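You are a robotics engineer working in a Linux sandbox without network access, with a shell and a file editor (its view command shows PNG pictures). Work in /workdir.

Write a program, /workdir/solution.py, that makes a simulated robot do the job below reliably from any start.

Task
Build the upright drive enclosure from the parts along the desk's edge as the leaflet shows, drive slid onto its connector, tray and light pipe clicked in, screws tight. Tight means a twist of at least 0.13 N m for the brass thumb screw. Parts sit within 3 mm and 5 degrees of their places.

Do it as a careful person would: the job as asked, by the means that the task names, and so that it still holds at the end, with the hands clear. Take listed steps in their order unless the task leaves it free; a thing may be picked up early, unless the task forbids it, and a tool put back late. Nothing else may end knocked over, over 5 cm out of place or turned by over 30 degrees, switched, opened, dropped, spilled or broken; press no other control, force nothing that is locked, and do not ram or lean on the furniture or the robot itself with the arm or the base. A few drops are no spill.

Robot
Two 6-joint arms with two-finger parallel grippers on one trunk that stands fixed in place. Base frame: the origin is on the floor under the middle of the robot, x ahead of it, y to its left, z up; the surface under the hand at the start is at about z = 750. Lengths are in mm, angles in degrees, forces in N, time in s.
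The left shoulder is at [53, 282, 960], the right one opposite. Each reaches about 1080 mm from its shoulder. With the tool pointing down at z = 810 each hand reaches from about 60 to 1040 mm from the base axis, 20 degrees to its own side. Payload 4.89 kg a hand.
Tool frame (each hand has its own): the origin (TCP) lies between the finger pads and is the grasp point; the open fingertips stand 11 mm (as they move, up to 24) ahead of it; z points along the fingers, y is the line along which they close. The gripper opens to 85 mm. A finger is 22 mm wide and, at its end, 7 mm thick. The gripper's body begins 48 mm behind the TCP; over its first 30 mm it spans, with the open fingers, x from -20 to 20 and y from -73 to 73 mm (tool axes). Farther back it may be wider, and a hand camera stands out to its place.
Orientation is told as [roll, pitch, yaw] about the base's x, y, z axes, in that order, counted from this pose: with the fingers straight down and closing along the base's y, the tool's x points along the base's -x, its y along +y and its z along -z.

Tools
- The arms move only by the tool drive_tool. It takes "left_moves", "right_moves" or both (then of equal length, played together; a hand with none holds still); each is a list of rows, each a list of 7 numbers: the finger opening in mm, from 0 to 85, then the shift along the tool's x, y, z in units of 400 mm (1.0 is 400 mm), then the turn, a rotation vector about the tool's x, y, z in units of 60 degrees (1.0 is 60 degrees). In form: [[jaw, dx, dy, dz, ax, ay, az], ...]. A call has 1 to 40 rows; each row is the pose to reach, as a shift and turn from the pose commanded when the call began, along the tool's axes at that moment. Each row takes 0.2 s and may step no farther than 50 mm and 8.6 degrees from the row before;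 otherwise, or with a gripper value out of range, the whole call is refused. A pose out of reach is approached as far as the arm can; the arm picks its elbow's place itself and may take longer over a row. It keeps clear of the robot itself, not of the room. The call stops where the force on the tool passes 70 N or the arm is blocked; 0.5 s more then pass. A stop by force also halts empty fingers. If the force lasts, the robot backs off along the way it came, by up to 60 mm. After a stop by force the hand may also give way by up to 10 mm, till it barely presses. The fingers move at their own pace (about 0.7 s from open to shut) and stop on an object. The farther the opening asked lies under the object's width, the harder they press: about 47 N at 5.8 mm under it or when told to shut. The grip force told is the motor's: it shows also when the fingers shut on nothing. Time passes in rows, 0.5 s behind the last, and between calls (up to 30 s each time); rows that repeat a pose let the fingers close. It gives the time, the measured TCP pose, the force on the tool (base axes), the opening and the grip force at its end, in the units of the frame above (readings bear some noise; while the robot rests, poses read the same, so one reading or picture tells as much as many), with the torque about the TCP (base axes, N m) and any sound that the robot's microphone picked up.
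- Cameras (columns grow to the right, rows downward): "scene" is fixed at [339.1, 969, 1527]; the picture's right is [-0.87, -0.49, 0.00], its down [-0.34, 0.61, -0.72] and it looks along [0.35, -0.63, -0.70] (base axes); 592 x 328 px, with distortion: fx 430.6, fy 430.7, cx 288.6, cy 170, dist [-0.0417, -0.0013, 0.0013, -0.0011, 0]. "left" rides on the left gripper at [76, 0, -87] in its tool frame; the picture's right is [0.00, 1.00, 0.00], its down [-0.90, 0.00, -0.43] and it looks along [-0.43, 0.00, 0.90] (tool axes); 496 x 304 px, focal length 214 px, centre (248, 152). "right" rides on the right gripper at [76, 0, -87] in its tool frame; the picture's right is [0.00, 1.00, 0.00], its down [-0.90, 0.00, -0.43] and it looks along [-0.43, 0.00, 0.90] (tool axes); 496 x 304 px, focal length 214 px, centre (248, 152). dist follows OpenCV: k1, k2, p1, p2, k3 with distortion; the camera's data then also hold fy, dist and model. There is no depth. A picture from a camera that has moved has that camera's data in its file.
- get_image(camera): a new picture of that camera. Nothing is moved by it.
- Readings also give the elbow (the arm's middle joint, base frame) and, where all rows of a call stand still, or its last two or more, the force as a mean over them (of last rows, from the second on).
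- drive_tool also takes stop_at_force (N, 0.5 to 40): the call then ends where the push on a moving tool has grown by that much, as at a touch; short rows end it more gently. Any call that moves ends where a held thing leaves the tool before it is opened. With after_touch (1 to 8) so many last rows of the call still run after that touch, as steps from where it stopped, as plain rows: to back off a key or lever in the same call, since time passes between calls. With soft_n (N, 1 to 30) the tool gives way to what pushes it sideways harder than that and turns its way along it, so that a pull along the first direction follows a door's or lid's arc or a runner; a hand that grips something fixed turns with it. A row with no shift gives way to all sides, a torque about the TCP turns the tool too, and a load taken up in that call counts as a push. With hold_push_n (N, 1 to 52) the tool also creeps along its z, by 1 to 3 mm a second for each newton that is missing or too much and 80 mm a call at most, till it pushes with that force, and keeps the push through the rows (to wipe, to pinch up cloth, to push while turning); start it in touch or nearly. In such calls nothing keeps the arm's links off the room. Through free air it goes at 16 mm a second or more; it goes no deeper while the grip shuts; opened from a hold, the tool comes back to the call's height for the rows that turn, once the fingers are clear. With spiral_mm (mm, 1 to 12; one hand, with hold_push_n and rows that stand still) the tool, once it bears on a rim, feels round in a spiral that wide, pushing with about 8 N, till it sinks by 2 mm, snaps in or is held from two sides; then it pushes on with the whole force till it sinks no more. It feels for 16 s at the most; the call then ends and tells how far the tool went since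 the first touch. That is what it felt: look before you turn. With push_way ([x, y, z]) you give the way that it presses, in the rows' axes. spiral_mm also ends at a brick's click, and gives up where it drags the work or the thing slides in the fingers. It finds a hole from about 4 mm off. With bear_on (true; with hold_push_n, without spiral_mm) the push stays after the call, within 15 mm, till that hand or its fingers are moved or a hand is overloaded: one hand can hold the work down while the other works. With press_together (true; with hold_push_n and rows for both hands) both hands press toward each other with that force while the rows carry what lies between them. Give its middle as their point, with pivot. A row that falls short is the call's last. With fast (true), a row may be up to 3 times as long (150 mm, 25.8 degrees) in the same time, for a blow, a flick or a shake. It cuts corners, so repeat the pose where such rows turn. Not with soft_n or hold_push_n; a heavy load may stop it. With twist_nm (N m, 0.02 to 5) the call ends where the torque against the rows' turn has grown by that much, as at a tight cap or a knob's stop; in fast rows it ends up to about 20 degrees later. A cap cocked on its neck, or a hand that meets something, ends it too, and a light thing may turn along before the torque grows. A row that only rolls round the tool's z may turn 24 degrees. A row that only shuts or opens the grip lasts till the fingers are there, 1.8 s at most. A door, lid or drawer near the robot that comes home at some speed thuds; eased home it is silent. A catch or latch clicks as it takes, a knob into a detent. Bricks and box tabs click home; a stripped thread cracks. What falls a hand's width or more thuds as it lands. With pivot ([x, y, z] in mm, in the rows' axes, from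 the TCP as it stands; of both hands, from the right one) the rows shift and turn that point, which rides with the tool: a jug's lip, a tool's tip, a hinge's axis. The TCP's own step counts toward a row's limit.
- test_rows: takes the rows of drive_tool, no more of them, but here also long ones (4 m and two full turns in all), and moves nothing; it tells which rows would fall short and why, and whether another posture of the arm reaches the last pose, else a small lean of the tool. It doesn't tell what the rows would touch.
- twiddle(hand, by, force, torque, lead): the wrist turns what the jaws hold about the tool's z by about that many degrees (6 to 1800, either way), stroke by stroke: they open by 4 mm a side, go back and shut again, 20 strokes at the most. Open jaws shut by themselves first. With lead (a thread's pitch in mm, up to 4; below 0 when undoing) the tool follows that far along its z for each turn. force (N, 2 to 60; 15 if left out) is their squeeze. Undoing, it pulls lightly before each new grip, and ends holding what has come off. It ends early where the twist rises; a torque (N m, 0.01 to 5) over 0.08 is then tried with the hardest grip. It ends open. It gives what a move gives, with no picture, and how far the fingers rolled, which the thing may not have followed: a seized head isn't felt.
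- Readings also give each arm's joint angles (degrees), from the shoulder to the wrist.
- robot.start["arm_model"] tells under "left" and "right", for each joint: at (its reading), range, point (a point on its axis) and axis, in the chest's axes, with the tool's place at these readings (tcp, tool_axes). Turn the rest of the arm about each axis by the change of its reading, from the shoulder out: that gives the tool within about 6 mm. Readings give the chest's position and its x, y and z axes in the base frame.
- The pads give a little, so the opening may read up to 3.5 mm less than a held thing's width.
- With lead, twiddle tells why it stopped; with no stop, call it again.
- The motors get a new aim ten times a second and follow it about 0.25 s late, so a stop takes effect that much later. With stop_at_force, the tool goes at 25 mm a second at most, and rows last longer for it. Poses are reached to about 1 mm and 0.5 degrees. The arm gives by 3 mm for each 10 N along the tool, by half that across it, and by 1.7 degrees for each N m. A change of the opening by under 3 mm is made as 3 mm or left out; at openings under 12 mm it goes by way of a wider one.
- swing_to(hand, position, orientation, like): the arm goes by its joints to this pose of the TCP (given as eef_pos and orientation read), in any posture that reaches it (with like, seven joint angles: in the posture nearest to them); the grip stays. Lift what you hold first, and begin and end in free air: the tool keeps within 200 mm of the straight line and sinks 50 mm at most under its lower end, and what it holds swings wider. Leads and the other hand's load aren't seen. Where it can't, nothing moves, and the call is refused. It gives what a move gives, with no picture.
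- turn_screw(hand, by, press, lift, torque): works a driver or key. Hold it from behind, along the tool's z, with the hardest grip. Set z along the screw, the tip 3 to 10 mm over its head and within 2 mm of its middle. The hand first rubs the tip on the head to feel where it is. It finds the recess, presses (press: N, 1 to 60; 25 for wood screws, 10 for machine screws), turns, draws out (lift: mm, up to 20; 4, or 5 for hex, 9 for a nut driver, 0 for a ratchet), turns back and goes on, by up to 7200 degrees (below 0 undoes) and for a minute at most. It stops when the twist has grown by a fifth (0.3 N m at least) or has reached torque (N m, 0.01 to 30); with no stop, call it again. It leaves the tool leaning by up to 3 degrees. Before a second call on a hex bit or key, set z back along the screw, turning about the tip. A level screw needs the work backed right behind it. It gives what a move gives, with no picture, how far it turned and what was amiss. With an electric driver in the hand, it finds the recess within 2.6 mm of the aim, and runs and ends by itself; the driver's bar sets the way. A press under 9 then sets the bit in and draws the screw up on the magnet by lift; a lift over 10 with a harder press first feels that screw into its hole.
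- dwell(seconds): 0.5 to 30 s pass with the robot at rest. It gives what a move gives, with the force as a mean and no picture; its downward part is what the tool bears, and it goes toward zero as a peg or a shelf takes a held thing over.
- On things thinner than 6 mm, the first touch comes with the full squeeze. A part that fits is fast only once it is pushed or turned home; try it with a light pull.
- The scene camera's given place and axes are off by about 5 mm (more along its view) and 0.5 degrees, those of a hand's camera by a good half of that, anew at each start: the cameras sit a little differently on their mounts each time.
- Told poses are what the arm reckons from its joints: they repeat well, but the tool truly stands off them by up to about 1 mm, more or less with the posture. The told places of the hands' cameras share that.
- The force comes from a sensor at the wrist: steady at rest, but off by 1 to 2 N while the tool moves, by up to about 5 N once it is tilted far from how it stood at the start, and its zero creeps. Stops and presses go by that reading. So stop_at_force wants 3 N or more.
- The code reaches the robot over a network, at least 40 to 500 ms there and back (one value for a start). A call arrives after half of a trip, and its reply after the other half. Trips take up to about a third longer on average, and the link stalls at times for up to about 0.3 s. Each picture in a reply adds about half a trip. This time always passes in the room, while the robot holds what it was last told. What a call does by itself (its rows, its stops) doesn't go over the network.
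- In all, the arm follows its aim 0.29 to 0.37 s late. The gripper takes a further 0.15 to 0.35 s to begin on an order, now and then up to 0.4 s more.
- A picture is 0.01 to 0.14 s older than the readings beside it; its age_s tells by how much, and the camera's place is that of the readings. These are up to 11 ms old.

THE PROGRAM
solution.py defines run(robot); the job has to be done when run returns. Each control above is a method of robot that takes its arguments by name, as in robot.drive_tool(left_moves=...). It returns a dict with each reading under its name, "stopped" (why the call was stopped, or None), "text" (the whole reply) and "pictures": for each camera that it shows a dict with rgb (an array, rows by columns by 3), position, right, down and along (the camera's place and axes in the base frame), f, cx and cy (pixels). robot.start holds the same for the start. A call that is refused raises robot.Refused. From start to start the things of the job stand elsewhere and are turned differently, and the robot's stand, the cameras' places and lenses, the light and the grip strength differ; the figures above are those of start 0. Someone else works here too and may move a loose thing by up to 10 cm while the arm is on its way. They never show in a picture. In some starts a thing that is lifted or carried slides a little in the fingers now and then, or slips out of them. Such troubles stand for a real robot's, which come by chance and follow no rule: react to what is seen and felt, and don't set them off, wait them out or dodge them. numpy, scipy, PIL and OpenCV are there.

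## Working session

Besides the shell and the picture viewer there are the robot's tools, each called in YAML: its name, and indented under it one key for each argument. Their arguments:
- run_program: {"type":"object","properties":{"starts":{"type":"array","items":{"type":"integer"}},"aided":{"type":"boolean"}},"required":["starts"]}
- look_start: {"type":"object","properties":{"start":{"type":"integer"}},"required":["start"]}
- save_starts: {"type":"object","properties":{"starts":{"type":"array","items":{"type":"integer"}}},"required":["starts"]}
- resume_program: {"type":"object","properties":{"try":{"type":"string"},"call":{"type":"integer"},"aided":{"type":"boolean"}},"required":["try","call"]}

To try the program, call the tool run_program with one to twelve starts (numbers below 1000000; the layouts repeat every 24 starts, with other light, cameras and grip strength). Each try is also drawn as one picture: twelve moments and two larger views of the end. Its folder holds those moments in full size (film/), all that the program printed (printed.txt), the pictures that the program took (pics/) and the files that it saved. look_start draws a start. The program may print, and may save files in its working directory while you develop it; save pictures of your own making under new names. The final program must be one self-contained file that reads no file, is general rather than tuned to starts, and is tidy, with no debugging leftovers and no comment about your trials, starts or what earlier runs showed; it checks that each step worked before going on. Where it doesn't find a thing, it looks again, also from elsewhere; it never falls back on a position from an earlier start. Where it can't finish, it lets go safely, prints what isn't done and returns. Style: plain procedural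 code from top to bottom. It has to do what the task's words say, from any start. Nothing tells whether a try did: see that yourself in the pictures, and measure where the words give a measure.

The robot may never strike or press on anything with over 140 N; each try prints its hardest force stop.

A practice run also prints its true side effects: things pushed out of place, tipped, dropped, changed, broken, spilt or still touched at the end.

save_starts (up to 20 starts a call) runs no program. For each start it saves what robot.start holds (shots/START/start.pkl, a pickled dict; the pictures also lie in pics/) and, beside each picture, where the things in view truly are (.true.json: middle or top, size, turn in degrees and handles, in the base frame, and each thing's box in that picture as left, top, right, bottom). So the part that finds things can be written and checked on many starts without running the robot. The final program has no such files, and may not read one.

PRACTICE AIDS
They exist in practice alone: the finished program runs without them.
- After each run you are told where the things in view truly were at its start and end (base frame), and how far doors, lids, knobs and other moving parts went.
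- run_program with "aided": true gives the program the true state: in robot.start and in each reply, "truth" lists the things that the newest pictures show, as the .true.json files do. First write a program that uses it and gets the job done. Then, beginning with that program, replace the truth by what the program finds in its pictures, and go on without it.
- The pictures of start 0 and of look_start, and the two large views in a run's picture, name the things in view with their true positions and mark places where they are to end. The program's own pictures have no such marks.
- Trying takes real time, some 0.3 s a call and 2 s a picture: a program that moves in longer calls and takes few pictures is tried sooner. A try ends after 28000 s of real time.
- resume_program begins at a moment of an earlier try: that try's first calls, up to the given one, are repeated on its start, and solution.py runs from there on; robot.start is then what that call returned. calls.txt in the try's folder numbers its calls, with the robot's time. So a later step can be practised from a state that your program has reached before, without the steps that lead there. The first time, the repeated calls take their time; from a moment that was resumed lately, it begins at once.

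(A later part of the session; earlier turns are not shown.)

```bash
cd /workdir && cat dev/src/60_plan.py
```

```text
# ---------------------------------------------------------------- the steps, and the ways to grip

def make_step(kind, base, seat, entry, drop=0):
    """A part's seat on an earlier part, how far above it the part is lined up, and from how high it is let drop."""
    return SimpleNamespace(kind=kind, base=base, seat=seat, entry=entry, drop=drop)


STEPS = [make_step('stand', None, UPRIGHT, 20),
         make_step('tray', 'stand', shift(z=11), 14),
         *(make_step('pad', 'tray', shift(x, 0, 4), 28, 18) for x in (POCKETS[0] + 0.3, POCKETS[2] - 0.3, POCKETS[1])),
         make_step('board', 'tray', shift(71.7, 0, 8), 27),
         make_step('drive', 'tray', shift(-19, 0, 14), 118),
         make_step('wedge', 'tray', shift(-88.8, 0, 8), 123, 31),
         make_step('rail', 'drive', shift(-5.75, 6.6, 101.6), 10),
         make_step('sleeve', 'tray', shift(z=8), 124),
         *(make_step('screw', 'sleeve', shift(x, 0, 120), 17) for x in SCREW_HOLES),
         make_step('pipe', 'sleeve', shift(PIPE_HOLE, 0, 120), 20, 7.5)]
ORDER = [step.kind for step in STEPS]
DRIVE_TRAVEL = 9.5
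SLACK, APPROACH, LIFT = 12, 45, 35


def pinches(points, width, depth, leans, faces=(UPRIGHT,), symmetry=360, fits=True):
    """Grips of either hand round the points, the handiest first.

    The fingertips reach `depth` beyond the point. A face turns z toward the hand and y along the jaws, and the hand
    leans about y. The part looks the same after each turn by `symmetry`. `fits` marks grips that can seat it.
    """
    grips = []
    for (rank, point), face, lean, flip, side in itertools.product(enumerate(points), faces, leans, (0, 180), SIDES):
        sine, cosine = abs(np.sin(np.radians(lean))), np.cos(np.radians(lean))
        edge = min(11, depth / (2 * sine + 1e-9))
        offset = shift(np.sign(lean) * (edge - 11), 0, (depth - edge * sine) / cosine - fingertip(width))
        grips.append(SimpleNamespace(side=side, pose=shift(*point) @ face @ turn(y=-lean) @ DOWN @ offset @ turn(z=flip),
                                     width=width, play=2.5, symmetry=symmetry, fits=fits, spot=None,
                                     cost=abs(lean) / 12 + (rank + 1) // 2))
    return sorted(grips, key=cost_of)


def cost_of(choice):
    return choice.cost


def fan(most, stride):
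    return range(-most, most + 1, stride)


CROSSED = [turn(x=way) @ turn(z=way) for way in (90, -90)]
LENGTHWISE = [turn(y=90) @ turn(z=90)]
GRIPS = {
    'stand': pinches([(np.mean(PEGS), 0, 14)], np.ptp(PEGS) + 9, 3.5, fan(30, 10), [turn(z=90)]),
    'tray': pinches([(8, 0, 18), (-8, 0, 18), (-24, 0, 18)], 34.4, 7, fan(16, 8))
    + pinches([(96, 0, 108)], 34, 14, fan(45, 15), [turn(z=90)], fits=False)
    + pinches([(96, 0, 108)], 34, 14, (-20, -33), CROSSED, fits=False)
    + pinches([(10, 0, 13.3)], 26.7, 8, fan(30, 15), FLANKS, fits=False),
    'pad': pinches([(0, 0, 8)], 24, 2, fan(16, 8), symmetry=90)
    + pinches([(0, 0, 6)], 24, 4.5, fan(45, 15), symmetry=90, fits=False)
    + pinches([(5.5, 0, 6)], 24, 4.5, (-35, -55), symmetry=90, fits=False),
    'board': pinches([(-6, 0, 88)], 30, 8, fan(30, 10))
    + pinches([(0, 0, 84)], 30, 4.5, fan(45, 45), ENDS)
    + pinches([(0, 0, 84)], 13, 9, (0, -45), CROSSED, fits=False),
    'drive': pinches([(0, 0, 86), (-25, 0, 86), (25, 0, 86)], 26, 15, fan(30, 10)),
    'wedge': pinches([(0, 0, 98)], 24, 7, fan(45, 15), symmetry=180)
    + pinches([(0, 0, 94)], 24, 3.5, (0, 45), ENDS[:1], symmetry=180)
    + pinches([(0, 0, 94)], 10.9, 8, (0, -45), CROSSED[:1], symmetry=180, fits=False),
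    'rail': pinches([(0, 0, 6.5), (30, 0, 6.5)], 12, 3.5, fan(45, 15), symmetry=180)
    + pinches([(52, 0, 6.5), (0, 0, 11)], 12, 3.5, [0], symmetry=180, fits=False)
    + pinches([(30, 0, 5)], 10, 4, (0, -45), FLANKS, symmetry=180, fits=False)
    + pinches([(30, 0, 5)], 12, 3.5, (0, -45), [turn(x=180)], symmetry=180, fits=False),
    'sleeve': pinches([(0, 0, 110), (-40, 0, 110), (40, 0, 110)], 40.5, 12, fan(40, 10))
    + pinches([(-75, 0, 106), (75, 0, 106)], 40.5, 16, fan(40, 20), fits=False)
    + pinches([(111.7, 0, 119)], 2, 15.7, [-55], FLANKS, symmetry=180, fits=False),
    'screw': pinches([(0, 0, 7)], 19.3, 5, [0], symmetry=30)
    + pinches([(0, 0, 7)], 19.3, 7, (15, 30), symmetry=30, fits=False)
    + pinches([(0, 0, 7)], 19.3, 8, (0, 35, 55), ENDS[:1], symmetry=30, fits=False)
    + pinches([(0, 0, -5)], 19.3, 8.3, (-35, -55), ENDS[:1], symmetry=30, fits=False)
    + pinches([(0, 0, 0.5)], 23, 6, [0], LENGTHWISE, symmetry=30, fits=False),
    'pipe': pinches([(0, 0, 9.5)], 13, 5.3, (35, 45, 55), ENDS[:1], symmetry=30)
    + pinches([(0, 0, 5)], 13, 5.3, fan(25, 25), ENDS[:1], symmetry=30, fits=False)
    + pinches([(0, 0, -12)], 6, 5.2, (-35, -55), ENDS[:1], symmetry=30, fits=False)
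    + pinches([(0, 0, -2)], 26, 4.5, [0], LENGTHWISE, symmetry=30, fits=False),
    'rail holder': pinches([(0, 0, 6), (35, 0, 6), (66, 0, 6)], 24, 4, fan(30, 15), symmetry=180),
    'parts holder': pinches([(0, 0, 12), (30, 0, 12)], 50, 9, fan(30, 15), symmetry=180),
    'drive holder': pinches([(0, 0, 12), (30, 0, 12)], 60, 9, fan(30, 15), symmetry=180),
}
GRIPS = {kind: [grip for grip in grips if gap(hand_bodies(grip.pose, grip.width + SLACK), [(SHAPES[kind], UPRIGHT)]) > 0.9]
         for kind, grips in GRIPS.items()}
PUSH_GRIPS = pinches([(-48, 0, 84)], 26, 20, fan(10, 10))
POST_GRIPS = pinches([(100, 0, 118)], 33.5, 11, (0, -10, -20, -30, -45))
POKES = pinches([(0, 0, 0)], 0, 0, (0, 10, 20, 32, 45), symmetry=30)
NUDGES = pinches([(0, 0, 6)], 0, 6, fan(24, 8))


def part(kind):
    return next(thing for thing in state.things if thing.kind == kind)


def placed(step):
    return next((thing for thing in state.things if thing.step is step), None)


def joined(thing):
    """The things that move as one with this thing."""
    return [each for each in state.things if each is thing or (thing.step and each.step)]


def loose(*kinds):
    """The things of these kinds, or else all parts, that are not built in yet."""
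    return [thing for thing in state.things if thing.kind in (kinds or ORDER) and not thing.step]


def seat_of(step):
    """Where the step's part belongs in the base frame."""
    if not step.base:
        return state.site
    below = next(each for each in STEPS if each.kind == step.base)
    return (part(step.base).pose if placed(below) else seat_of(below)) @ step.seat


# ---------------------------------------------------------------- planning

CELL, CORNER, CELLS = 4, np.array([500, -700]), (125, 275)
FRINGE = make_shape(box((-300, 0), 2000, (-9, -5)), box((315, 600), 2000, (-9, -5)), box(1200, (-900, -680), (-9, -5)),
                    spacing=500)


def effort(grip, at, rise, obstacles):
    """How awkward it is for the hand to come to that pose and to rise from it; infinite where it cannot."""
    poses = at, at @ shift(z=-APPROACH), shift(z=rise) @ at
    strain, room = 0, np.inf
    for pose in poses[::-1]:
        angles = joints(grip.side, pose, state.spare) if pose[2, 2] < 0.1 else None
        if angles is None:
            return np.inf
        strain = max(strain, (25 / leeway(angles)).sum())
    for pose in poses:
        room = min(room, arm_gap(grip.side, pose, grip.width and grip.width + SLACK, obstacles))
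        if room < 0.4:
            return np.inf
    return strain + 12 / (room + 1) + sum(6 * (norm(step_of(inv(at) @ failed)) < 7) for failed in state.shunned)


def holds(grips, pose, obstacles, rise=LIFT):
    """Those of the grips that a hand can have on a part at the pose, each with the tool's pose there and its cost."""
    for grip in grips:
        ways = [pose @ turn(z=yaw) @ grip.pose for yaw in range(0, 360, grip.symmetry)]
        efforts = [effort(grip, at, rise, obstacles) for at in ways]
        if min(efforts) < np.inf:
            yield SimpleNamespace(**{**vars(grip), 'cost': grip.cost + min(efforts), 'at': ways[np.argmin(efforts)]})


def best(choices):
    return min(choices, key=cost_of, default=None)


def push_holds(drive_pose, tray_pose, obstacles):
    """Pairs of holds with which one hand pushes the drive while the other steadies the tray."""
    for pusher in holds(PUSH_GRIPS, drive_pose, obstacles, 0):
        arm = arm_bodies(pusher.side, shift(*DRIVE_TRAVEL * tray_pose[:3, 0]) @ pusher.at, 40)
        for helper in holds([grip for grip in POST_GRIPS if grip.side != pusher.side], tray_pose, obstacles + arm, 0):
            if arm_gap(helper.side, helper.at, 45, arm) > 11:
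                yield SimpleNamespace(pusher=pusher, helper=helper, cost=pusher.cost + helper.cost)


def seat_holds(grips, step, obstacles):
    """Those of the grips with which the step can be done."""
    pose, leaflet = shift(z=step.drop) @ seat_of(step), [body(part('leaflet'))]
    for hold in holds((grip for grip in grips if grip.fits), pose, obstacles, step.entry - step.drop + 8):
        if step.kind == 'drive' and not any(push_holds(pose, pose @ inv(step.seat), leaflet)):
            return
        if step.kind == 'screw' and gap([(PALM, hold.at @ turn(z=roll)) for roll in range(0, 360, 30)], leaflet) < 10:
            continue
        yield hold


def footprint(bodies, corner, cells):
    image = np.zeros(cells, np.uint8)
    for shape, pose in bodies:
        for solid in shape.solids:
            outline = ((carry(pose, solid)[:, :2] - corner)[:, ::-1] / CELL).round().astype(np.int32)
            cv2.fillConvexPoly(image, cv2.convexHull(outline), 1)
    return image


def clearances(bodies, others):
    """For each cell of the desk: how far the bodies, shifted there from the origin, stay from the others."""
    room = CELL * cv2.distanceTransform(1 - footprint(others, CORNER, CELLS), cv2.DIST_L2, 5).clip(0, 100)
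    return cv2.erode(room, footprint(bodies, -35 * CELL, (71, 71)))


def cheapest_cells(costs, block):
    """The cost and place of the cheapest cell in each block of the desk that has one."""
    for first in itertools.product(*(range(0, count, block) for count in CELLS)):
        patch = costs[first[0]:first[0] + block, first[1]:first[1] + block]
        if patch.min() < np.inf:
            yield patch.min(), *CORNER + CELL * np.add(first, np.unravel_index(patch.argmin(), patch.shape))


def distances_from(point):
    return norm(CORNER + CELL * np.indices(CELLS).transpose(1, 2, 0) - point[:2], axis=2)


def envelope(site):
    """The room that the finished enclosure takes up."""
    return [(SHAPES['stand'], site), (SHAPES['sleeve'], site @ shift(z=18))]


def free_spots(thing, obstacles):
    """Poses in which the thing can be put down for a while, the handiest first. Holders only shift a little."""
    shape, spots = SHAPES[thing.kind], []
    others, remoteness = [*obstacles, (FRINGE, shift(state.front))], distances_from((state.front + 80, 0)) / 100
    rests = [(turn(z=yaw) @ rest, odds) for rest, odds in rests_of(thing.kind)
             for yaw in range(0, GRIPS[thing.kind][0].symmetry if abs(rest[2, 2]) > 0.9 else 360, 30)]
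    if 'holder' in thing.kind:
        rests = [(turn(*turn_of(thing.pose)), 1)]
        remoteness = np.where(distances_from(state.homes[thing.kind]) < 32, 0, np.inf)
    for rest, odds in rests:
        pose = resting(thing.kind, rest)
        room, top = clearances([(shape, pose)], others), carry(pose, shape.corners)[:, 2].max() - DESK
        costs = np.where(room > 9, remoteness + (150 + 3 * top) / room.clip(1, 60 + top / 2) + 20 / odds - 10, np.inf)
        spots += [SimpleNamespace(cost=cost, pose=shift(x, y) @ pose) for cost, x, y in sorted(cheapest_cells(costs, 25))[:12]]
    return sorted(spots, key=cost_of)


def relay(thing, starts, ends, obstacles, reserved):
    """A hold that brings the thing to a spot from which it is nearer to being gripped in one of the `ends`."""
    obstacles = obstacles + envelope(state.site) * (thing.kind != 'stand')
    spots = [spot for spot in free_spots(thing, obstacles) if gap([(SHAPES[thing.kind], spot.pose)], reserved) > 10]
    for _ in range(3):
        useful, options = [], []
        for spot in spots:
            if len(options) < 8 and any(holds(ends, spot.pose, obstacles)):
                useful.append(spot.pose)
                if hold := best(holds(starts, spot.pose, obstacles)):
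                    hold.spot = spot.pose
                    hold.cost += spot.cost + best(holds(ends, spot.pose, obstacles)).cost
                    options.append(hold)
        if options:
            return best(options)
        ends = [grip for grip in GRIPS[thing.kind] if any(any(holds([grip], pose, obstacles)) for pose in useful)]
    return None


def crown(thing):
    """The spot on top of the thing's bulk, as a pose."""
    bulk = carry(thing.pose, SHAPES[thing.kind].solids[0])
    return shift(*bulk.mean(axis=0)[:2], bulk[:, 2].max())


def rough_grips(thing):
    """Pinches from all sides, for a thing that lies where no proper grip can be had. It may turn as the jaws shut."""
    grips = []
    for yaw in range(0, 180, 15):
        frame = inv(thing.pose) @ crown(thing) @ turn(z=yaw)
        xs, ys, zs = carry(inv(frame), SHAPES[thing.kind].points).T
        for x in np.array([0, -0.5, 0.5, -1, 1]) * max(7, np.ptp(xs) / 2 - 12):
            between = ys[abs(xs - x) < 16]
            if (width := np.ptp(between)) < 42:
                point = x, between.min() + width / 2, max(zs.min() / 2, -10)
                for grip in pinches([point], width, 3.5, fan(45, 15), fits=False):
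                    grip.pose, grip.play, grip.cost = frame @ grip.pose, width, grip.cost + width / 3 + abs(x) ** 0.5
                    grips.append(grip)
    return [grip for grip in grips if gap(hand_bodies(thing.pose @ grip.pose, grip.width + SLACK), [body(thing)]) > 0.9]


def plan(thing, step=None, reserved=(), extra=()):
    """The next move toward the step: a thing and a hold on it, which has a spot unless it seats the thing.

    Without a step, the thing is to leave the reserved room. Where neighbours are in the hand's way, the move takes
    one of them away instead. Extra grips may be offered for picking it up. Gives None where there is no such move.
    """
    grips, shape = GRIPS[thing.kind], SHAPES[thing.kind]
    places = [body(thing)] + ([(shape, seat_of(step))] if step else [])
    neighbours = sorted((each for each in loose(*GRIPS) if each is not thing), key=lambda each: gap(
        [body(each)], places, 150) - carry(each.pose, SHAPES[each.kind].middle)[2] + 25 * ('holder' in each.kind))
    for count in range(6):
        obstacles = on_desk(thing, *neighbours[:count])
        on_top = [body(each) for each in neighbours[count:] if 'holder' not in each.kind]
        uncovered = gap([(shape, shift(z=8) @ thing.pose)], on_top) > -1
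        starts = list(holds([*grips, *extra], thing.pose, obstacles)) if uncovered else []
        hold = step and best(seat_holds(starts, step, obstacles))
        if starts and not hold:
            ends = seat_holds(grips, step, obstacles) if step else (grip for grip in grips if grip.fits)
            hold = relay(thing, starts, list(ends), obstacles, reserved)
        if hold and not count:
            return thing, hold
        if hold and len(reserved) < 40:
            hands = [hand_bodies(at @ shift(z=-back), hold.width + SLACK)
                     for at in (hold.at, best(holds([hold], thing.pose, obstacles)).at) for back in (0, APPROACH)]
            return plan(neighbours[count - 1], None, sum(hands, [*reserved, (shape, hold.at @ inv(hold.pose))]))
    return None


def plan_sweep(thing):
    """The last resort for a thing that cannot be gripped: shut fingertips that push it to where there is more room."""
    obstacles, middle, options = on_desk(thing), crown(thing)[:2, 3], []
    outline = carry(thing.pose, SHAPES[thing.kind].points)[:, :2] - middle
    room = clearances(moved([body(thing)], shift(*-middle)), [*obstacles, (FRINGE, shift(state.front))])
    tightest = gap([body(thing)], obstacles, 2) - 2
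    for heading, length in itertools.product(range(0, 360, 10), (18, 35, 70, 105, 140)):
        way, aside = turn(z=heading)[:2, :2].T
        path = straight(UPRIGHT, shift(*length * way), 10)
        spacious = room[tuple(((middle + length * way - CORNER) // CELL).astype(int).clip(0, np.subtract(CELLS, 1)))]
        if spacious > 10 and all(gap(moved([body(thing)], each), obstacles) > tightest for each in path):
            spacious += gap(moved([body(thing)], path[-1] @ shift(z=60)), obstacles, 130)
            rear = middle + way * ((outline[abs(outline @ aside) < 14] @ way).min() - 15)
            options.append(SimpleNamespace(path=path, rear=rear, cost=length / 20 - spacious))
    heights = np.arange(lowest([body(thing)]) + 3, crown(thing)[2, 3] - 2.5, 3)[:5]
    for height, option in itertools.product(heights, sorted(options, key=cost_of)):
        for hold in sorted(holds(POKES, shift(*option.rear, height), on_desk()), key=cost_of):
            if all(effort(hold, each @ hold.at, LIFT, obstacles) < np.inf for each in option.path):
                hold.pose, hold.symmetry = inv(crown(thing)) @ hold.at, 360
                hold.spot, hold.cost = option.path[-1] @ thing.pose, 400
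                return thing, hold
    thing.doubted = True
    raise miss(thing, 'offers no hold')


def any_plan(thing, step=None):
    proper = state.setbacks.count(state.finished) < 2 and plan(thing, step)
    return proper or plan(thing, step, extra=rough_grips(thing)) or plan_sweep(thing)


def in_the_way():
    """The loose parts that lie on the building site, or that the enclosure would put out of the hands' reach."""
    taken, fixed = envelope(state.site), on_desk(*loose())
    return [thing for thing in loose() if thing.kind != 'stand' and (
        gap([body(thing)], taken[:1 if thing.kind == 'tray' else 2]) < 5
        or thing.kind != 'tray' and gap([body(thing)], taken, 110) < 110
        and not any(holds(GRIPS[thing.kind], thing.pose, taken + fixed)) and any(holds(GRIPS[thing.kind], thing.pose, fixed)))]


def next_move(step):
    """Clears the site first; of like parts, it takes the one that is seated most easily."""
    def toil(thing):
        hold = best(seat_holds(holds(GRIPS[thing.kind], thing.pose, on_desk(thing)), step, on_desk(thing)))
        return hold.cost if hold else 100 + norm((thing.pose - seat_of(step))[:3, 3])

    if step.kind in ('stand', 'tray') and (things := in_the_way()):
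        return any_plan(things[0])
    thing = min(loose(step.kind), key=toil)
    return any_plan(thing, step)


def rehearse():
    """Plays the whole job through in thought. Gives how much work it is; infinite where it gets stuck."""
    real, total, steps = state.things, 0, list(STEPS)
    state.things = [SimpleNamespace(**vars(thing)) for thing in real]
    with contextlib.suppress(Setback):
        while steps and total < 500:
            thing, hold = next_move(steps[0])
            pose = seat_of(steps[0]) if hold.spot is None else hold.spot
            total += (hold.cost / 4 + 3 + SHAPES[thing.kind].radius / 25) * (pose is not thing.pose)
            thing.pose, thing.step = pose, steps.pop(0) if hold.spot is None else None
    state.things = real
    return np.inf if steps else total


def workable():
    """Whether the arms reach far enough for all steps that are left."""
    return all(any(seat_holds(GRIPS[step.kind], step, [])) for step in reversed(STEPS) if not placed(step))


def site_cost(starts):
    """Roughly how much work it is to build at the site; infinite where a step cannot be done there."""
    if gap(envelope(state.site), on_desk(*loose())) < 4 or not workable():
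        return np.inf
    cleared = in_the_way()
    total = sum(3 + SHAPES[thing.kind].radius / 25 for thing in cleared) + max(0, state.front + 100 - state.site[0, 3]) / 12
    gone = []
    for step in STEPS:
        thing = next(each for each in loose(step.kind) if not any(each is one for one in gone))
        gone.append(thing)
        obstacles = on_desk(*gone, *cleared) + [(SHAPES['tray'], seat_of(STEPS[1]))] * (len(gone) > 2)
        direct = best(itertools.islice(seat_holds(starts[id(thing)], step, obstacles), 3))
        hold = direct or best(itertools.islice(seat_holds(GRIPS[step.kind], step, obstacles), 3))
        if not hold:
            return np.inf
        total += hold.cost / 4 + (0 if direct else 4 + SHAPES[thing.kind].radius / 25)
    return total


def roomiest(x, y, yaw):
    """Of the sites right round this one, the one that keeps farthest from the holders and the leaflet."""
    sites = [shift(x + dx, y + dy, DESK) @ turn(z=yaw) for dx, dy in itertools.product((0, -2, 2), repeat=2)]
    return max(sites, key=lambda site: gap(envelope(site), on_desk(*loose()), 8))


def choose_site():
    """Picks the place for the stand at which both arms can do all steps with the least shifting of other parts."""
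    stand, state.spare = part('stand'), 11
    fixed = [*on_desk(*loose()), (FRINGE, shift(state.front + 6))]
    stretch = sum((distances_from(SHOULDER * (1, sign, 1)) - 860).clip(0) / 12 for sign in SIDES.values())
    sites = []
    for yaw in range(0, 180, 10):
        taken = envelope(turn(z=yaw))
        room = clearances(taken, fixed)
        costs = np.where((room > 3) & (stretch < 11), stretch + abs(yaw - 90) / 30 + 2 * (room < 7), np.inf)
        for thing in loose():
            if thing is not stand:
                costs += (3 + SHAPES[thing.kind].radius / 25) * (clearances(taken, [body(thing)]) < 9)
        sites += [(*cell, yaw + flip) for cell in cheapest_cells(costs, 8) for flip in (0, 180)]
    starts = {id(thing): sorted(holds(GRIPS[thing.kind], thing.pose, on_desk(thing, *loose(*ORDER[:ORDER.index(thing.kind) + 1]))),
                                key=cost_of) for thing in loose()}
    options = []
    for state.site in itertools.chain([stand.pose], (roomiest(x, y, yaw) for _, x, y, yaw in sorted(sites))):
        if (cost := site_cost(starts)) < np.inf:
            options.append(SimpleNamespace(site=state.site, cost=cost - 4 * (state.site is stand.pose)))
        if len(options) == 16:
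            break
    if not options:
        raise Setback('there is no room to build')
    state.spare, rehearsed = 8, []
    for state.site in (option.site for option in sorted(options, key=cost_of) if len(rehearsed) < 3):
        if (cost := rehearse()) < np.inf:
            rehearsed.append(SimpleNamespace(site=state.site, cost=cost))
    state.site = best(rehearsed or options).site
```

```bash
cd /workdir && cat dev/src/80_hands.py
```

```text
# ---------------------------------------------------------------- handling parts

# How far a part that has just been placed may be seen from its seat, along x, y and z.
LEEWAYS = {'pad': (28, 6, 7), 'drive': (12, 4, 2.5), 'screw': (4, 4, 8)}
# How far above its seat a part may seem to stop and yet have passed all that it could catch on.
SHORTFALLS = {'tray': 6, 'board': 11, 'drive': 7, 'wedge': 25, 'sleeve': 11}


def grasp(hold, thing, views):
    """Comes up to the thing, looks once more and shuts the jaws on it. Gives the tool's pose aimed at, or None."""
    side, relative = hold.side, inv(thing.pose) @ hold.at
    travel(side, hold.at @ shift(z=-APPROACH), hold.width + SLACK)
    if not confirm(thing, views, look(side), 0.25):
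        return None
    at = thing.pose @ relative
    state.shunned.append(at)
    settle(side, at @ shift(z=-30), at[:3, 3], 0.6)
    feel(side, at, 4)
    if norm((tool(side) - at)[:3, 3]) > 3.5:
        raise Setback(f'the fingers met something on their way to the {thing.kind}')
    settle(side, at, at[:3, 3], 0.45)
    if thing.kind == 'stand':
        # Its pegs are so short that the fingertips have to be right down on the plate, and shut gently.
        set_jaws(side, hold.width + 6)
        feel(side, shift(z=-8) @ tool(side), 2)
        set_jaws(side, hold.width - 1.5)
    set_jaws(side, 0)
    if abs(opening(side) - hold.width) > hold.play or not gripping(side):
        raise miss(thing, 'is not squarely between the jaws')
    return state.shunned.pop()


def pick_up(thing, hold):
    """Looks at the thing and lifts it. Tells whether it still lay so that the hold could be had."""
    side, views = hold.side, inspect(hold.side, thing)
    hold = best(holds([hold], thing.pose, on_desk(thing)))
    at = hold and grasp(hold, thing, views)
    if at is None:
        return False
    x, _, z, _, pitch, _ = step_of(inv(tool(side)) @ at)
    thing.hand = thing.side = side
    thing.origin, thing.grip, thing.in_hand = thing.pose, hold, shift(x, 0, z) @ turn(y=pitch) @ inv(hold.pose)
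    if move(side, shift(z=LIFT) @ tool(side), 5, stop_at_force=16):
        if gripping(side):
            move(side, at, 3)
            let_go(side)
        raise Setback(f'the {thing.kind} did not come along')
    return True


def slipped(thing):
    return opening(thing.hand) < thing.grip.width - thing.grip.play - 1.5 or not gripping(thing.hand)


def look_past(thing):
    """Takes a picture with the thing in hand. A large one shows whether it has slid down or swung in the fingers."""
    if slipped(thing):
        raise Setback(f'the {thing.kind} has left the hand')
    side = thing.hand
    view, across = look(side), tool(side)[:3, 1]
    if thing.kind in ('tray', 'drive', 'sleeve'):
        pads = shift(*carry(tool(side), np.array([0, 0, fingertip(opening(side)) - 8])))
        pads = pads @ turn(z=np.degrees(np.arctan2(-across[0], across[1])))
        _, match = fit([body(thing)], [view], pads, (0.4, 0.2, 0.4, 0.2, 0.4, 0.2), on_desk())
        slide, better = hunt([body(thing)], [view], pads, (1.2, 0.2, 8, 0.2, 4, 0.2), on_desk())
        if better > max(0.42, match + 0.12):
            thing.pose = slide @ thing.pose
            thing.in_hand = inv(tool(side)) @ thing.pose
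    view.hand.append(body(thing))
    return view


def line_up(thing, pose, tolerance=0.2):
    """Brings the held thing to the pose, with most care for its lower end."""
    foot = SHAPES[thing.kind].corners.min(axis=0) * (0, 0, 1)
    settle(thing.hand, pose @ inv(thing.in_hand), carry(pose, foot), tolerance)


def let_go(side):
    if thing := held(side):
        thing.hand = None
    set_jaws(side, min(85, opening(side) + SLACK))
    back = (tool(side) @ shift(z=-way) for way in range(5, APPROACH + 1, 8))
    drive(side, list(itertools.takewhile(lambda pose: joints(side, pose) is not None, back)))


def touch_down(side):
    """Lowers the hand until its load, or else its fingers, meet something."""
    depth = lowest(hand_bodies(tool(side), opening(side))) - DESK + 4
    drive(side, straight(tool(side), shift(z=-depth) @ tool(side), 2), stop_at_force=6)


def put_down(thing, pose):
    """Stands the held thing on the desk. If it touches early, it may have slid in the fingers, and is tried once more."""
    side = thing.hand
    for _ in range(2):
        travel(side, shift(z=25) @ pose @ inv(thing.in_hand))
        look_past(thing)
        line_up(thing, shift(z=18) @ pose, 0.5)
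        touch_down(side)
        if thing.pose[2, 3] < pose[2, 3] + 6:
            break
    thing.doubted, thing.pose = abs(thing.pose[2, 3] - pose[2, 3]) > 6, pose
    let_go(side)


def sink(thing, level, beyond, within):
    """Lowers the held thing to the level, or as far beyond it, and feels round for the way in wherever it catches.

    The board is too long to be steered well by that, so it is also tried nearer and nearer to the post behind its slot.
    """
    side = thing.hand
    for attempt in range(7 if thing.kind == 'board' else 4):
        feel(side, shift(z=level - beyond - thing.pose[2, 3]) @ tool(side))
        if thing.pose[2, 3] > level + within and not attempt:
            look_past(thing)
        if thing.pose[2, 3] > level + within and thing.kind == 'board' and attempt in (1, 2, 4):
            for way in (0, 0, 5), 1.8 * part('tray').pose[:3, 0]:
                move(side, shift(*way) @ tool(side))
        elif thing.pose[2, 3] > level + within:
            press(side, 10, spiral_mm=3)
            press(side, 1)
        if thing.pose[2, 3] < level + within:
            return
    raise Setback(f'the {thing.kind} does not go in')


def sink_pins(thing, pose, aside, depth):
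    """Feels for the surface beside the holes first, then sinks the thing's pins that deep under it."""
    side = thing.hand
    move(side, shift(*aside) @ pose @ inv(thing.in_hand))
    if not feel(side, shift(z=-14) @ tool(side), 1.5):
        raise Setback(f'the {thing.kind} meets nothing')
    surface = thing.pose[2, 3]
    move(side, shift(z=6) @ tool(side))
    line_up(thing, shift(z=thing.pose[2, 3] - pose[2, 3]) @ pose)
    sink(thing, surface - depth, 4, 1.3)


def click_home(side):
    """Presses down ever harder until there is a click. Tells whether there was one."""
    for push in 15, 30, 45, 52:
        press(side, push)
        if state.clicked:
            break
    press(side, 1)
    return state.clicked


def connect(thing):
    """Slides the drive onto its connector while the other hand steadies the tray by its thick post.

    The connector sits low, so the push comes from the drive's rear and slopes down: that keeps the drive level.
    """
    tray = part('tray')
    pair = best(push_holds(thing.pose, tray.pose, on_desk(thing, tray)))
    if not pair or grasp(pair.helper, tray, []) is None or grasp(pair.pusher, thing, []) is None:
        raise Setback('the hands get no hold to push the drive')
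    side, level, anchor = pair.pusher.side, tool(pair.pusher.side), tool(pair.helper.side)
    along, sloping = tray.pose[:3, 0], (tray.pose @ turn(y=(15, 9, 20)[state.setbacks.count(state.finished) % 3]))[:3, 0]
    state.clicked = False
    for push in 8, 8, 12, 17, 22, 27, 33, 39, 45, 52, 52:
        before, aside = tool(side), force(side) @ tool(side)[:3, 1]
        easing = np.array([0, 0.1 * aside, 0, 0, turn_of(inv(before) @ level)[1], 0])
        press(side, push, sloping if push > 8 else along, [before @ nudge(easing * min(1, row / 4)) for row in range(1, 11)])
        gone = (tool(side) - before)[:3, 3] @ along
        if push == 8:
            thing.pose = thing.pose @ shift(gone)
        elif state.clicked or gone > 7:
            break
    for _ in range(2):
        press(side, 1, sloping)
    if state.clicked:
        thing.pose = seat_of(thing.step) @ shift(DRIVE_TRAVEL)
    relocate(tray, shift(*(tool(pair.helper.side) - anchor)[:2, 3]) @ tray.pose)
    let_go(side)
    let_go(pair.helper.side)
    if not state.clicked:
        raise Setback('the drive does not go onto its connector')


def tighten(side):
    """Starts the thread of the gripped screw without letting go, then turns it down stroke by stroke."""
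    rolls = (tool(side) @ turn(z=angle) for angle in range(20, 181, 20))
    press(side, 5, poses=list(itertools.takewhile(lambda pose: joints(side, pose, 5) is not None, rolls)), twist_nm=0.5)
    for _ in range(5):
        reason = note(state.robot.twiddle(hand=side, by=1800, torque=0.2, lead=0.8))['stopped']
        if reason:
            break
    let_go(side)
    if 'rose to the torque' not in (reason or ''):
        raise Setback('the screw does not run down and tighten')


def poke(grips, pose, obstacles):
    """Brings shut fingertips down to the pose, or as near as they get. Gives the hand."""
    hold = best(holds(grips, pose, obstacles))
    if not hold:
        raise Setback('the fingertips have no room')
    travel(hold.side, shift(z=25) @ hold.at, 0)
    settle(hold.side, shift(z=12) @ hold.at, pose[:3, 3], 0.3)
    feel(hold.side, shift(z=-12) @ tool(hold.side), 2)
    return hold.side


def sweep(thing, hold):
    """Pushes the thing to the hold's spot with shut fingertips, provided that it still lies where it did."""
    before, way = crown(thing), hold.spot @ inv(thing.pose)
    inspect(hold.side, thing)
    if norm(crown(thing) - before) < 4:
        side = poke([hold], before, on_desk(thing))
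        start = tool(side)
        feel(side, way @ start, 4)
        thing.pose = shift(*(tool(side) - start)[:2, 3]) @ thing.pose
        move(side, shift(z=LIFT) @ tool(side))
        inspect(side, thing)


def slide_back():
    """Slides the enclosure over the desk, back to its site."""
    thing, grips = (part('sleeve'), GRIPS['sleeve']) if part('sleeve').step else (part('tray'), POST_GRIPS)
    way = state.site @ inv(part('stand').pose)
    hold = best(holds(holds(grips, way @ thing.pose, on_desk(*joined(thing)), 0), thing.pose, on_desk(thing), 0))
    if not hold or grasp(hold, thing, inspect(hold.side, thing)) is None:
        raise Setback('the enclosure cannot be brought back within reach')
    start = tool(hold.side)
    move(hold.side, way @ start, 3, stop_at_force=25)
    relocate(thing, tool(hold.side) @ inv(start) @ thing.pose)
    let_go(hold.side)
    inspect(hold.side, thing)


def unseat(thing, reason):
    """Notes that a part which seemed to be placed is still loose."""
    thing.step, thing.doubted = None, True
    return Setback(f'the {thing.kind} {reason}')


def misfit(thing):
    """Looks at a part that has been placed. Gives the shift and turn of its top from where it should be."""
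    base, shape = part(thing.step.base), SHAPES[thing.kind]
    views = inspect(thing.side, base, subject=thing)
    frame, tilt, fits = shift(*top_of(thing) - base.pose[:3, 3]) @ base.pose, 100 / shape.radius, []
    for x, z in [(x, 0) for x in fan(24, 6)] if thing.kind == 'pad' else [(0, z) for z in range(0, 31, 5)]:
        guess = frame @ shift(x, 0, z) @ inv(frame)
        motion, match = displacement([(shape, guess @ thing.pose)], views, guess @ frame, (1.5, 0.4, 1.5, tilt, tilt, 1),
                                     on_desk(thing))
        fits.append((match - 0.08 * bool(x or z), motion @ guess))
    match, motion = max(fits, key=lambda result: result[0])
    error = step_of(inv(frame) @ motion @ frame)
    astray = (abs(error[:3]) > LEEWAYS.get(thing.kind, (4, 4, 2.5))).any()
    if match < 0.3 or astray or colourless(thing.kind, motion @ thing.pose, views):
        thing.pose = motion @ thing.pose
        raise unseat(thing, 'is not in its seat')
    return error


def level_pad(pad):
    """Feels whether the pad is down in its pocket. From the rim it is rubbed round under the fingertips till it drops."""
    angles = np.linspace(0, 4 * np.pi, 39)
    for reach in 5, 6, 8, 10:
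        error = misfit(pad)
        seat = seat_of(pad.step)
        side = poke(NUDGES, seat @ shift(error[0], 0, 10), on_desk(pad))
        press(side, 4)
        proud = lowest(hand_bodies(tool(side), 0)) - top_of(pad)[2]
        level = max(proud, error[2] - 0.6) < 0.25 * (reach - 4) and norm(error[3:5]) < reach - 1
        if not level:
            path = np.minimum(1, angles / 7) * [reach * np.cos(angles) - error[0], 3.5 * np.sin(angles), 0 * angles]
            drive(side, [shift(*seat[:3, :3] @ point) @ tool(side) for point in [*path.T, (-error[0], 0, 0)]])
        move(side, shift(z=LIFT) @ tool(side))
        if level:
            return
    raise Setback('the pad does not drop into its pocket')


def press_pipe(pipe):
    """Clicks the light pipe home. It is white on white: what shows that it is there is that its dark hole is covered."""
    for view in inspect(pipe.side, part('sleeve'), subject=pipe):
        spots = carry(seat_of(pipe.step), np.array([[(0, y, 0) for y in (0, -13, 13)]]))
        hole, *beside = colours_at(view.rgb, project(view, spots)[0])[0].mean(axis=1)
        if hole < 0.33 * max(beside) and in_sight(view, spots[0], on_desk(pipe, part('sleeve')))[0]:
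            raise unseat(pipe, 'is not in its hole')
    side = poke(POKES, seat_of(pipe.step) @ shift(z=11), on_desk(pipe))
    clicked = click_home(side)
    move(side, shift(z=LIFT) @ tool(side))
    if not clicked:
        raise unseat(pipe, 'does not click in')


def finish(thing):
    """Checks that a part which has been placed sits right, and makes it fast."""
    if thing.kind == 'pad':
        return level_pad(thing)
    if thing.kind == 'pipe':
        return press_pipe(thing)
    error = misfit(thing)
    if thing.kind == 'drive':
        connect(thing)
    elif thing.kind == 'screw':
        hold = best(holds([thing.grip], shift(z=error[2]) @ thing.pose, on_desk(thing)))
        if not hold or grasp(hold, part('sleeve'), []) is None:
            raise Setback('the hand gets no hold on the screw')
        tighten(hold.side)


def fit_in(thing, step, spin, views):
    """Puts the held thing in its seat, spun about its axis as given. Tells whether it is fast already."""
    side, kind = thing.hand, thing.kind

    def over(rise, along=0):
        return seat_of(step) @ shift(along, 0, rise) @ spin

    travel(side, over(step.entry + 6, -5 * (kind == 'board')) @ inv(thing.in_hand))
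    if not confirm(part(step.base), views, look_past(thing), 0.36):
        raise Setback(f'the {step.base} has moved')
    state.clicked = False
    if kind in ('rail', 'screw'):
        sink_pins(thing, over(step.entry), -8 * np.sign(step.seat[0, 3]) * seat_of(step)[:3, 0], 4 if kind == 'rail' else 5.5)
    else:
        line_up(thing, over(step.entry))
        sink(thing, over(step.drop)[2, 3], 0 if step.drop else 5, SHORTFALLS.get(kind, 3))
    if kind == 'tray' and not click_home(side):
        raise Setback('the tray does not click in')
    if kind == 'pad':
        line_up(thing, over(max(step.drop, thing.pose[2, 3] - seat_of(step)[2, 3] + 0.5)))
    thing.hand, thing.pose, thing.step = None, over(0), step
    (tighten if kind == 'screw' else let_go)(side)
    return kind in ('tray', 'screw')


# ---------------------------------------------------------------- the job

ATTEMPTS = 7


def advance(step):
    """Makes one move toward getting the step done, and tells whether it is done."""
    state.spare = 3
    if placed(step):
        finish(placed(step))
        return True
    state.spare = 6
    if step.base and norm(step_of(inv(state.site) @ part('stand').pose)) > 6:
        if step.base == 'stand':
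            raise Setback('the stand has been moved')
        if not workable():
            return slide_back()
    thing, hold = next_move(step)
    state.spare = 3
    if hold.spot is not None:
        if not hold.width:
            sweep(thing, hold)
        elif pick_up(thing, hold):
            put_down(thing, hold.at @ inv(hold.pose))
        return False
    if step.base:
        before, views = seat_of(step), inspect(hold.side, part(step.base), step.seat[:3, 3])
        hold = norm(seat_of(step) - before) < 10 and best(seat_holds([hold], step, on_desk(thing)))
        return hold and pick_up(thing, hold) and fit_in(
            thing, step, inv(seat_of(step)) @ shift(z=-step.drop) @ hold.at @ inv(hold.pose), views)
    if norm(step_of(inv(state.site) @ thing.pose)) > 4 and pick_up(thing, hold):
        put_down(thing, state.site)
    inspect(hold.side, thing)
    thing.step = step if norm(step_of(inv(state.site) @ thing.pose)) < 4 else None
    return thing.step


def build():
    """Does the steps that are left. Until the tray is on, the site is still open to choice."""
    if state.finished < 2:
        part('stand').step, state.finished = None, 0
        choose_site()
    for step in STEPS[state.finished:]:
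        if not any(advance(step) for _ in range(12)):
            raise Setback(f'the {step.kind} gets no nearer to its seat')
        state.finished, state.clicked = state.finished + 1, False


def adopt(thing):
    """A part that came down right over a free seat counts as placed there, until a close look shows otherwise."""
    for step in STEPS[2:]:
        if step.kind == thing.kind == ORDER[state.finished] and not placed(step) and not thing.step:
            x, y, _ = abs(carry(inv(seat_of(step)), middle_of(thing)))
            if x < (26 if thing.kind == 'pad' else 12) and y < 14:
                thing.step, thing.pose, thing.doubted = step, seat_of(step), False


def clear_doubts():
    """Looks closely at each part that fell, or that was found anew."""
    for thing in loose():
        if thing.doubted:
            with contextlib.suppress(Setback):
                inspect(thing.side, thing)
            thing.doubted = False
            if thing.kind == 'pad' and not thing.missed:
                adopt(thing)


def free_hands():
    """Puts down what is still held, and brings both arms to rest."""
    state.spare = 3
    for side in SIDES:
        if thing := held(side):
            with contextlib.suppress(Setback):
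                set_jaws(side, 0)
            if slipped(thing):
                thing.hand, thing.doubted, thing.pose = None, True, shift(z=DESK - lowest([body(thing)])) @ thing.pose
                adopt(thing)
        if not held(side) and state.jaws[side] < 85:
            let_go(side)
    for side in SIDES:
        if thing := held(side):
            hold = relay(thing, [thing.grip], GRIPS[thing.kind], on_desk(), [])
            put_down(thing, hold.at @ inv(hold.pose) if hold else thing.origin)
    for side in sorted(SIDES, key=lambda side: -tool(side)[2, 3]):
        rest(side)


def give_up():
    """Lowers what is still held until it stands on something, and takes the hands away."""
    for side in SIDES:
        if held(side):
            with contextlib.suppress(Setback):
                touch_down(side)
            let_go(side)
        drive(side, raised(side, tool(side), DESK + 310))


def run(robot):
    vars(state).update(robot=robot, reading=robot.start, jaws=dict.fromkeys(SIDES, 85), mounts=dict.fromkeys(SIDES, CAMERA),
                       things=[], homes={}, shunned=[], mirages={kind: [] for kind in SHAPES}, setbacks=[], front=None,
                       clicked=False, finished=0)
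    while state.finished < len(STEPS) and state.setbacks.count(state.finished) < ATTEMPTS:
        try:
            if state.setbacks:
                free_hands()
            take_stock(overview(len(state.setbacks)))
            clear_doubts()
            build()
        except (Setback, robot.Refused) as trouble:
            print(f'Setback: {trouble}.')
            state.setbacks.append(state.finished)
    try:
        free_hands()
    except (Setback, robot.Refused):
        give_up()
    undone = ORDER[state.finished:]
    print(f'Not fitted: {", ".join(undone)}.' if undone else 'The enclosure is built.')
```

```bash
cd /workdir && cat dev/src/70_look.py
```

```text
# ---------------------------------------------------------------- looking

# Places from which the hands overlook the desk: x, y, yaw and lean.
STATIONS = {'left': [(680, 400, 0, 0), (700, 180, 0, 0), (820, 120, 0, 8), (860, 360, 0, 0), (860, 330, 150, 0),
                     (810, 110, 120, 0), (740, 60, 90, 0)],
            'right': [(700, -500, 0, 0), (700, -260, 0, 0), (700, -20, 0, 0), (820, -60, 0, 12), (860, -300, 0, 5),
                      (860, -540, 0, 5), (850, -400, -150, 0), (820, -150, -120, 0)]}
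# Large and colourful things come first: what has been found is left out when looking for the rest.
INVENTORY = ['sleeve', 'leaflet', 'tray', 'board', 'rail', 'wedge', 'parts holder', 'stand', 'drive', 'drive holder',
             'rail holder', 'screw', 'screw', 'pad', 'pad', 'pad', 'pipe']
# Turns that leave a part's outline much the same, and the height of the point about which they go.
FLIPS = {'rail': (5, [*FLANKS, turn(x=180)]), 'board': (48, [turn(x=180), turn(y=180)]),
         'wedge': (52, [turn(x=180)]), 'sleeve': (60, [turn(x=180)]), 'screw': (6, [turn(x=180)]),
         'pipe': (5.5, [turn(x=180)])}


def middle_of(thing):
    return carry(thing.pose, SHAPES[thing.kind].middle)


def top_of(thing):
    return np.r_[middle_of(thing)[:2], carry(thing.pose, SHAPES[thing.kind].corners)[:, 2].max()]


def relocate(thing, pose):
    motion = pose @ inv(thing.pose)
    for each in joined(thing):
        each.pose = motion @ each.pose


def shelves():
    """The heights at which a part that fell may have come to lie: on the desk, on low things, on the enclosure."""
    tops = [top_of(thing)[2] for thing in state.things if thing.step and thing.kind in ('drive', 'sleeve')]
    return [DESK, DESK + 10, DESK + 20, *sorted(tops)[-1:]]


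def miss(thing, reason):
    """Notes that the thing is not where it seemed to be."""
    thing.missed = True
    state.mirages[thing.kind].append(middle_of(thing))
    return Setback(f'the {thing.kind} {reason}')


def overview(attempt):
    """Views of the whole desk, from other places at each attempt. They also calibrate the cameras."""
    views = []
    for side, stations in STATIONS.items():
        seen = []
        for x, y, yaw, lean in stations:
            station = shift(x - 15 * (attempt % 2), y + 25 * SIDES[side] * (attempt % 3), DESK + 310)
            travel(side, station @ turn(z=yaw) @ turn(y=-lean) @ DOWN, 85)
            seen.append(look(side))
        state.mounts[side] = calibrate(seen)
        views += [make_view(view.rgb, view.tool, state.mounts[side], 85, view.f, view.centre) for view in seen]
    return views


def take_stock(views):
    """Keeps the things that are still seen in their places, and searches the desk for all others."""
    state.front = state.front or desk_front(views)
    again = bool(state.things)
    if stand := placed(STEPS[0]):
        relocate(stand, follow(stand, views)[0])
    state.things = [thing for thing in state.things if thing.step
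                    or thing.doubted and misses_at(thing.kind, thing.pose, state.mirages[thing.kind]) < 2
                    or not thing.missed and refined(thing.kind, thing.pose, views, on_desk(thing))[1] > 0.35]
    for index, kind in enumerate(INVENTORY):
        if sum(thing.kind == kind for thing in state.things) > INVENTORY[:index].count(kind):
            continue
        area = (state.front, -680), (1030, 900) if kind == 'leaflet' else (1010, 480)
        doubted = again and kind in ORDER
        if kind == 'drive holder' and state.things[-1].kind == 'drive':
            pose = state.things[-1].pose
        else:
            pose, _ = find(kind, views, area, on_desk(), shelves() if doubted else [DESK], state.mirages[kind])
        if pose is None:
            raise Setback(f'the {kind} is not to be seen')
        if kind == 'leaflet':
            pose = hunt([(SHAPES[kind], pose)], views, pose, (20, 3, 0.5, 0.1, 0.1, 1), on_desk())[0] @ pose
            pose, _ = refined(kind, pose, views, on_desk())
        if kind not in ORDER:
            pose = shift(*pose[:2, 3], DESK) @ turn(z=np.degrees(np.arctan2(pose[1, 0], pose[0, 0])))
        state.homes.setdefault(kind, pose[:2, 3])
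        state.things.append(SimpleNamespace(kind=kind, pose=pose, hand=None, step=None, missed=False, doubted=doubted,
                                            side='left' if pose[1, 3] > 0 else 'right'))


def viewpoints(side, thing, point):
    """Two tool poses from which the camera sees the thing well round the point, from different sides."""
    shape, pose = body(thing)
    spots = carry(pose, shape.points[::len(shape.points) // 40 + 1])
    axis, screens, options = np.cross((0, 0, 1), toward_shoulder(side, point)), on_desk(thing), []
    for height, lean, yaw in itertools.product((60, 100, 150, 210), (0, 15, 30), range(0, 360, 30)):
        at = shift(*point) @ turn(*lean * axis) @ turn(z=yaw) @ DOWN @ shift(z=-height)
        if joints(side, at, 6) is not None:
            view = SimpleNamespace(pose=at @ CAMERA, hand=hand_bodies(at, 85)[:1], **state.lens)
            ray = point - view.pose[:3, 3]
            options.append(SimpleNamespace(at=at, way=unit(ray), worth=in_sight(view, spots, screens).mean() ** 2 / norm(ray)))
    for _ in range(2):
        options.sort(key=lambda option: -option.worth)
        chosen = next((option for option in options if arm_gap(side, option.at, 85, on_desk()) > 11), None)
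        if not chosen:
            raise Setback(f'there is no room to look at the {thing.kind}')
        yield chosen.at
        for option in options:
            option.worth *= min(0.7, norm(np.cross(option.way, chosen.way)))


def displacement(bodies, views, frame, spread, screens):
    """Like `fit`, but a large motion is believed only if it fits clearly better than a small one."""
    near, far = (fit(bodies, views, frame, limit, screens) for limit in (np.minimum(spread, 0.4), spread))
    return far if far[1] > near[1] + 0.08 else near


def refit(thing, guess, views):
    """The thing's pose near the guess, fitted together with all that is joined to it, and how well it fits."""
    shape, group = SHAPES[thing.kind], joined(thing)
    tilt = 0.1 if thing.step else sway(thing.kind, guess)
    motion, match = displacement([(SHAPES[each.kind], guess @ inv(thing.pose) @ each.pose) for each in group], views,
                                 shift(*carry(guess, shape.middle)), (3, 3, 1, tilt, tilt, 1 + 100 / shape.radius),
                                 on_desk(*group))
    return motion @ guess, match * (0.5 if colourless(thing.kind, motion @ guess, views) else 1)


def lookalikes(kind, pose, views):
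    """Poses that are easily taken for this one: turned over, turned round, or shifted along a line of sight."""
    shape, (level, flips) = SHAPES[kind], FLIPS.get(kind, (0, []))
    core, sunk = shape.solids[0].mean(axis=0), DESK - lowest([(shape, pose)])
    hub = carry(pose, core)
    poses = [pose @ shift(z=level) @ flip @ shift(z=-level) for flip in flips]
    small = kind not in TELLTALES and norm(np.ptp(carry(pose, shape.corners), axis=0)[:2]) < 55
    rests = [resting(kind, rest, floor=DESK - sunk * (abs(sunk) > 8)) for rest, _ in RESTS[kind]] if kind in ('screw', 'pad') else []
    for start, yaw in itertools.product([pose, *rests], range(0, 360, 30 if small else 180)):
        poses.append(shift(*hub[:2]) @ turn(z=yaw) @ shift(*-carry(start, core)[:2]) @ start)
    if 1.5 < abs(sunk) < 10:
        poses += [shift(*ray * sunk / ray[2]) @ pose for ray in (hub - view.pose[:3, 3] for view in views)]
    return poses


def shank_shows(pose, views):
    """How clearly a screw's steel shank is seen where the pose puts it, from 0 to 1; in between where it is hidden."""
    spots, contrasts = carry(pose, np.array([(0, 0, -6), (0, 0, -8), (0, 0, -10)])), []
    for view in views:
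        aside = 6 * unit(np.cross(pose[:3, 2], view.pose[:3, 3] - spots[0]))
        blues = np.log(colours_at(view.rgb, project(view, spots + np.array([[-aside], [0 * aside], [aside]]))[0])[..., 2] + 15.0)
        contrasts += list(((-1, 2, -1) @ blues)[in_sight(view, spots, [(SCREW_HEAD, pose)])])
    return np.clip(max(contrasts, default=0.5), 0, 1)


def colourless(kind, pose, views):
    """Whether a part of a bright colour shows nothing of it where the pose puts it."""
    if kind not in ('pad', 'wedge', 'rail', 'screw'):
        return False
    bulk = carry(pose, SHAPES[kind].solids[0])
    spots = bulk[bulk[:, 2] > bulk[:, 2].max() - 14].mean(axis=0) + box(4, 4, (-2, 0))[None]
    return all(likeness(colours_at(view.rgb, project(view, spots)[0]), SHAPES[kind].colour).mean() < 0.15 for view in views)


def likeliest(thing, fits, views):
    """The fit with most to speak for it: edges that are borne out, a usual way to lie, and being near the last pose."""
    def evidence(result):
        pose, match = result
        bodies = [(SHAPES[thing.kind], pose)]
        edges = sum(len(visible_edges(bodies, view)[0]) for view in views) / len(SHAPES[thing.kind].points)
        usual = max((odds for rest, odds in rests_of(thing.kind) if abs(rest[2, 2] - pose[2, 2]) < 0.4), default=0)
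        sunk = max(0, DESK - 1.5 - lowest(bodies))
        shank = thing.kind == 'screw' and shank_shows(pose, views)
        return (match - chance) * edges + 0.12 * (usual + shank) - 0.05 * sunk - norm((pose - thing.pose)[:3, 3]) / 4000

    chance = min(0.38, 0.7 * max(map(score_of, fits)))
    return max(fits, key=evidence)


def search(thing, views):
    """The pose of a loose thing, and how well it fits. It may have been moved, turned, tipped over or propped up."""
    kind, shape, middle, screens = thing.kind, SHAPES[thing.kind], middle_of(thing)[:2], on_desk(thing)
    fits = [refit(thing, thing.pose, views)]
    found, _ = find(kind, views, (middle - 120, middle + 120), screens, [DESK] if fits[0][1] > 0.5 else shelves())
    if found is not None and (rival := refit(thing, found, views))[1] > fits[0][1] + (0.06 if fits[0][1] > 0.33 else -0.1):
        fits = [rival]
    if fits[0][1] < 0.5:
        for guess in [thing.pose] + [found] * (found is not None):
            motion, match = hunt([(shape, guess)], views, shift(*carry(guess, shape.middle)), (4, 4, 4, 7, 7, 5), screens)
            fits += [(motion @ guess, match)] * int(match > max(0.4, fits[0][1] + 0.12))
    pose, match = likeliest(thing, fits, views)
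    rivals = [refit(thing, guess, views) for guess in lookalikes(kind, pose, views)]
    pose, match = likeliest(thing, [(pose, match), *rivals], views)
    if kind in TELLTALES and norm(turn_of(inv(thing.pose) @ pose @ turn(z=180))) < 20:
        pose = pose @ turn(z=180)
    return right_way_round(kind, pose, views), match


def follow(thing, views):
    """The pose of a part that is built in, and how well it fits. The whole enclosure may have been dragged or moved."""
    leader, middle, group = refit(thing, thing.pose, views), middle_of(thing), joined(thing)
    if leader[1] > 0.45:
        return leader
    drag, _ = hunt([body(each) for each in group], views, shift(*middle), (12, 12, 0.3, 0.1, 0.1, 6), on_desk(*group))
    marker = min(group, key=lambda each: INVENTORY.index(each.kind))
    found, _ = find(marker.kind, views, (middle[:2] - 120, middle[:2] + 120), on_desk(*group), [marker.pose[2, 3]])
    motions = [drag] if found is None else [drag, found @ inv(marker.pose)]
    rival = max((refit(thing, motion @ thing.pose, views) for motion in motions), key=score_of)
    return rival if rival[1] > leader[1] + 0.06 else leader


def track(thing, views):
    """Finds the thing again in close views."""
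    pose, match = follow(thing, views) if thing.step else search(thing, views)
    thing.doubted = thing.missed = False
    faint = is_dark(thing.kind, pose) or thing.kind == 'screw' and shank_shows(pose, views) == 1
    sunken = lowest([(SHAPES[thing.kind], pose)]) < DESK - 4
    if match < (0.24 if faint else 0.33) or sunken or colourless(thing.kind, pose, views):
        raise miss(thing, 'is not where it was')
    relocate(thing, pose)
    polish(thing, views)


def polish(thing, views):
    tilt = 0.1 + (thing.kind == 'board' and not thing.step)
    relocate(thing, refined(thing.kind, thing.pose, views, on_desk(thing), 0.5, 0.5, tilt)[0])


def inspect(side, thing, point=None, subject=None):
    """Looks closely at the thing, at a point in its frame or at a subject on it, and corrects its pose."""
    subject = subject or thing
    for _ in range(3):
        before, views = middle_of(thing), []
        for at in viewpoints(side, subject, top_of(subject) if point is None else carry(thing.pose, point)):
            travel(side, at, 85)
            views.append(look(side))
        track(thing, views)
        if norm(middle_of(thing) - before) < 10:
            return views
    raise Setback(f'the {thing.kind} does not keep still')


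def confirm(thing, views, latest, least):
    """Checks in the latest view that the thing has stayed in its place, and corrects its pose from all views."""
    if len(visible_edges([body(thing)], latest, on_desk(thing))[0]) > 20:
        pose, match = refit(thing, thing.pose, [latest])
        if match < least or norm((pose - thing.pose)[:3, 3]) > 3.5:
            return False
    polish(thing, [*views, latest])
    return True
```

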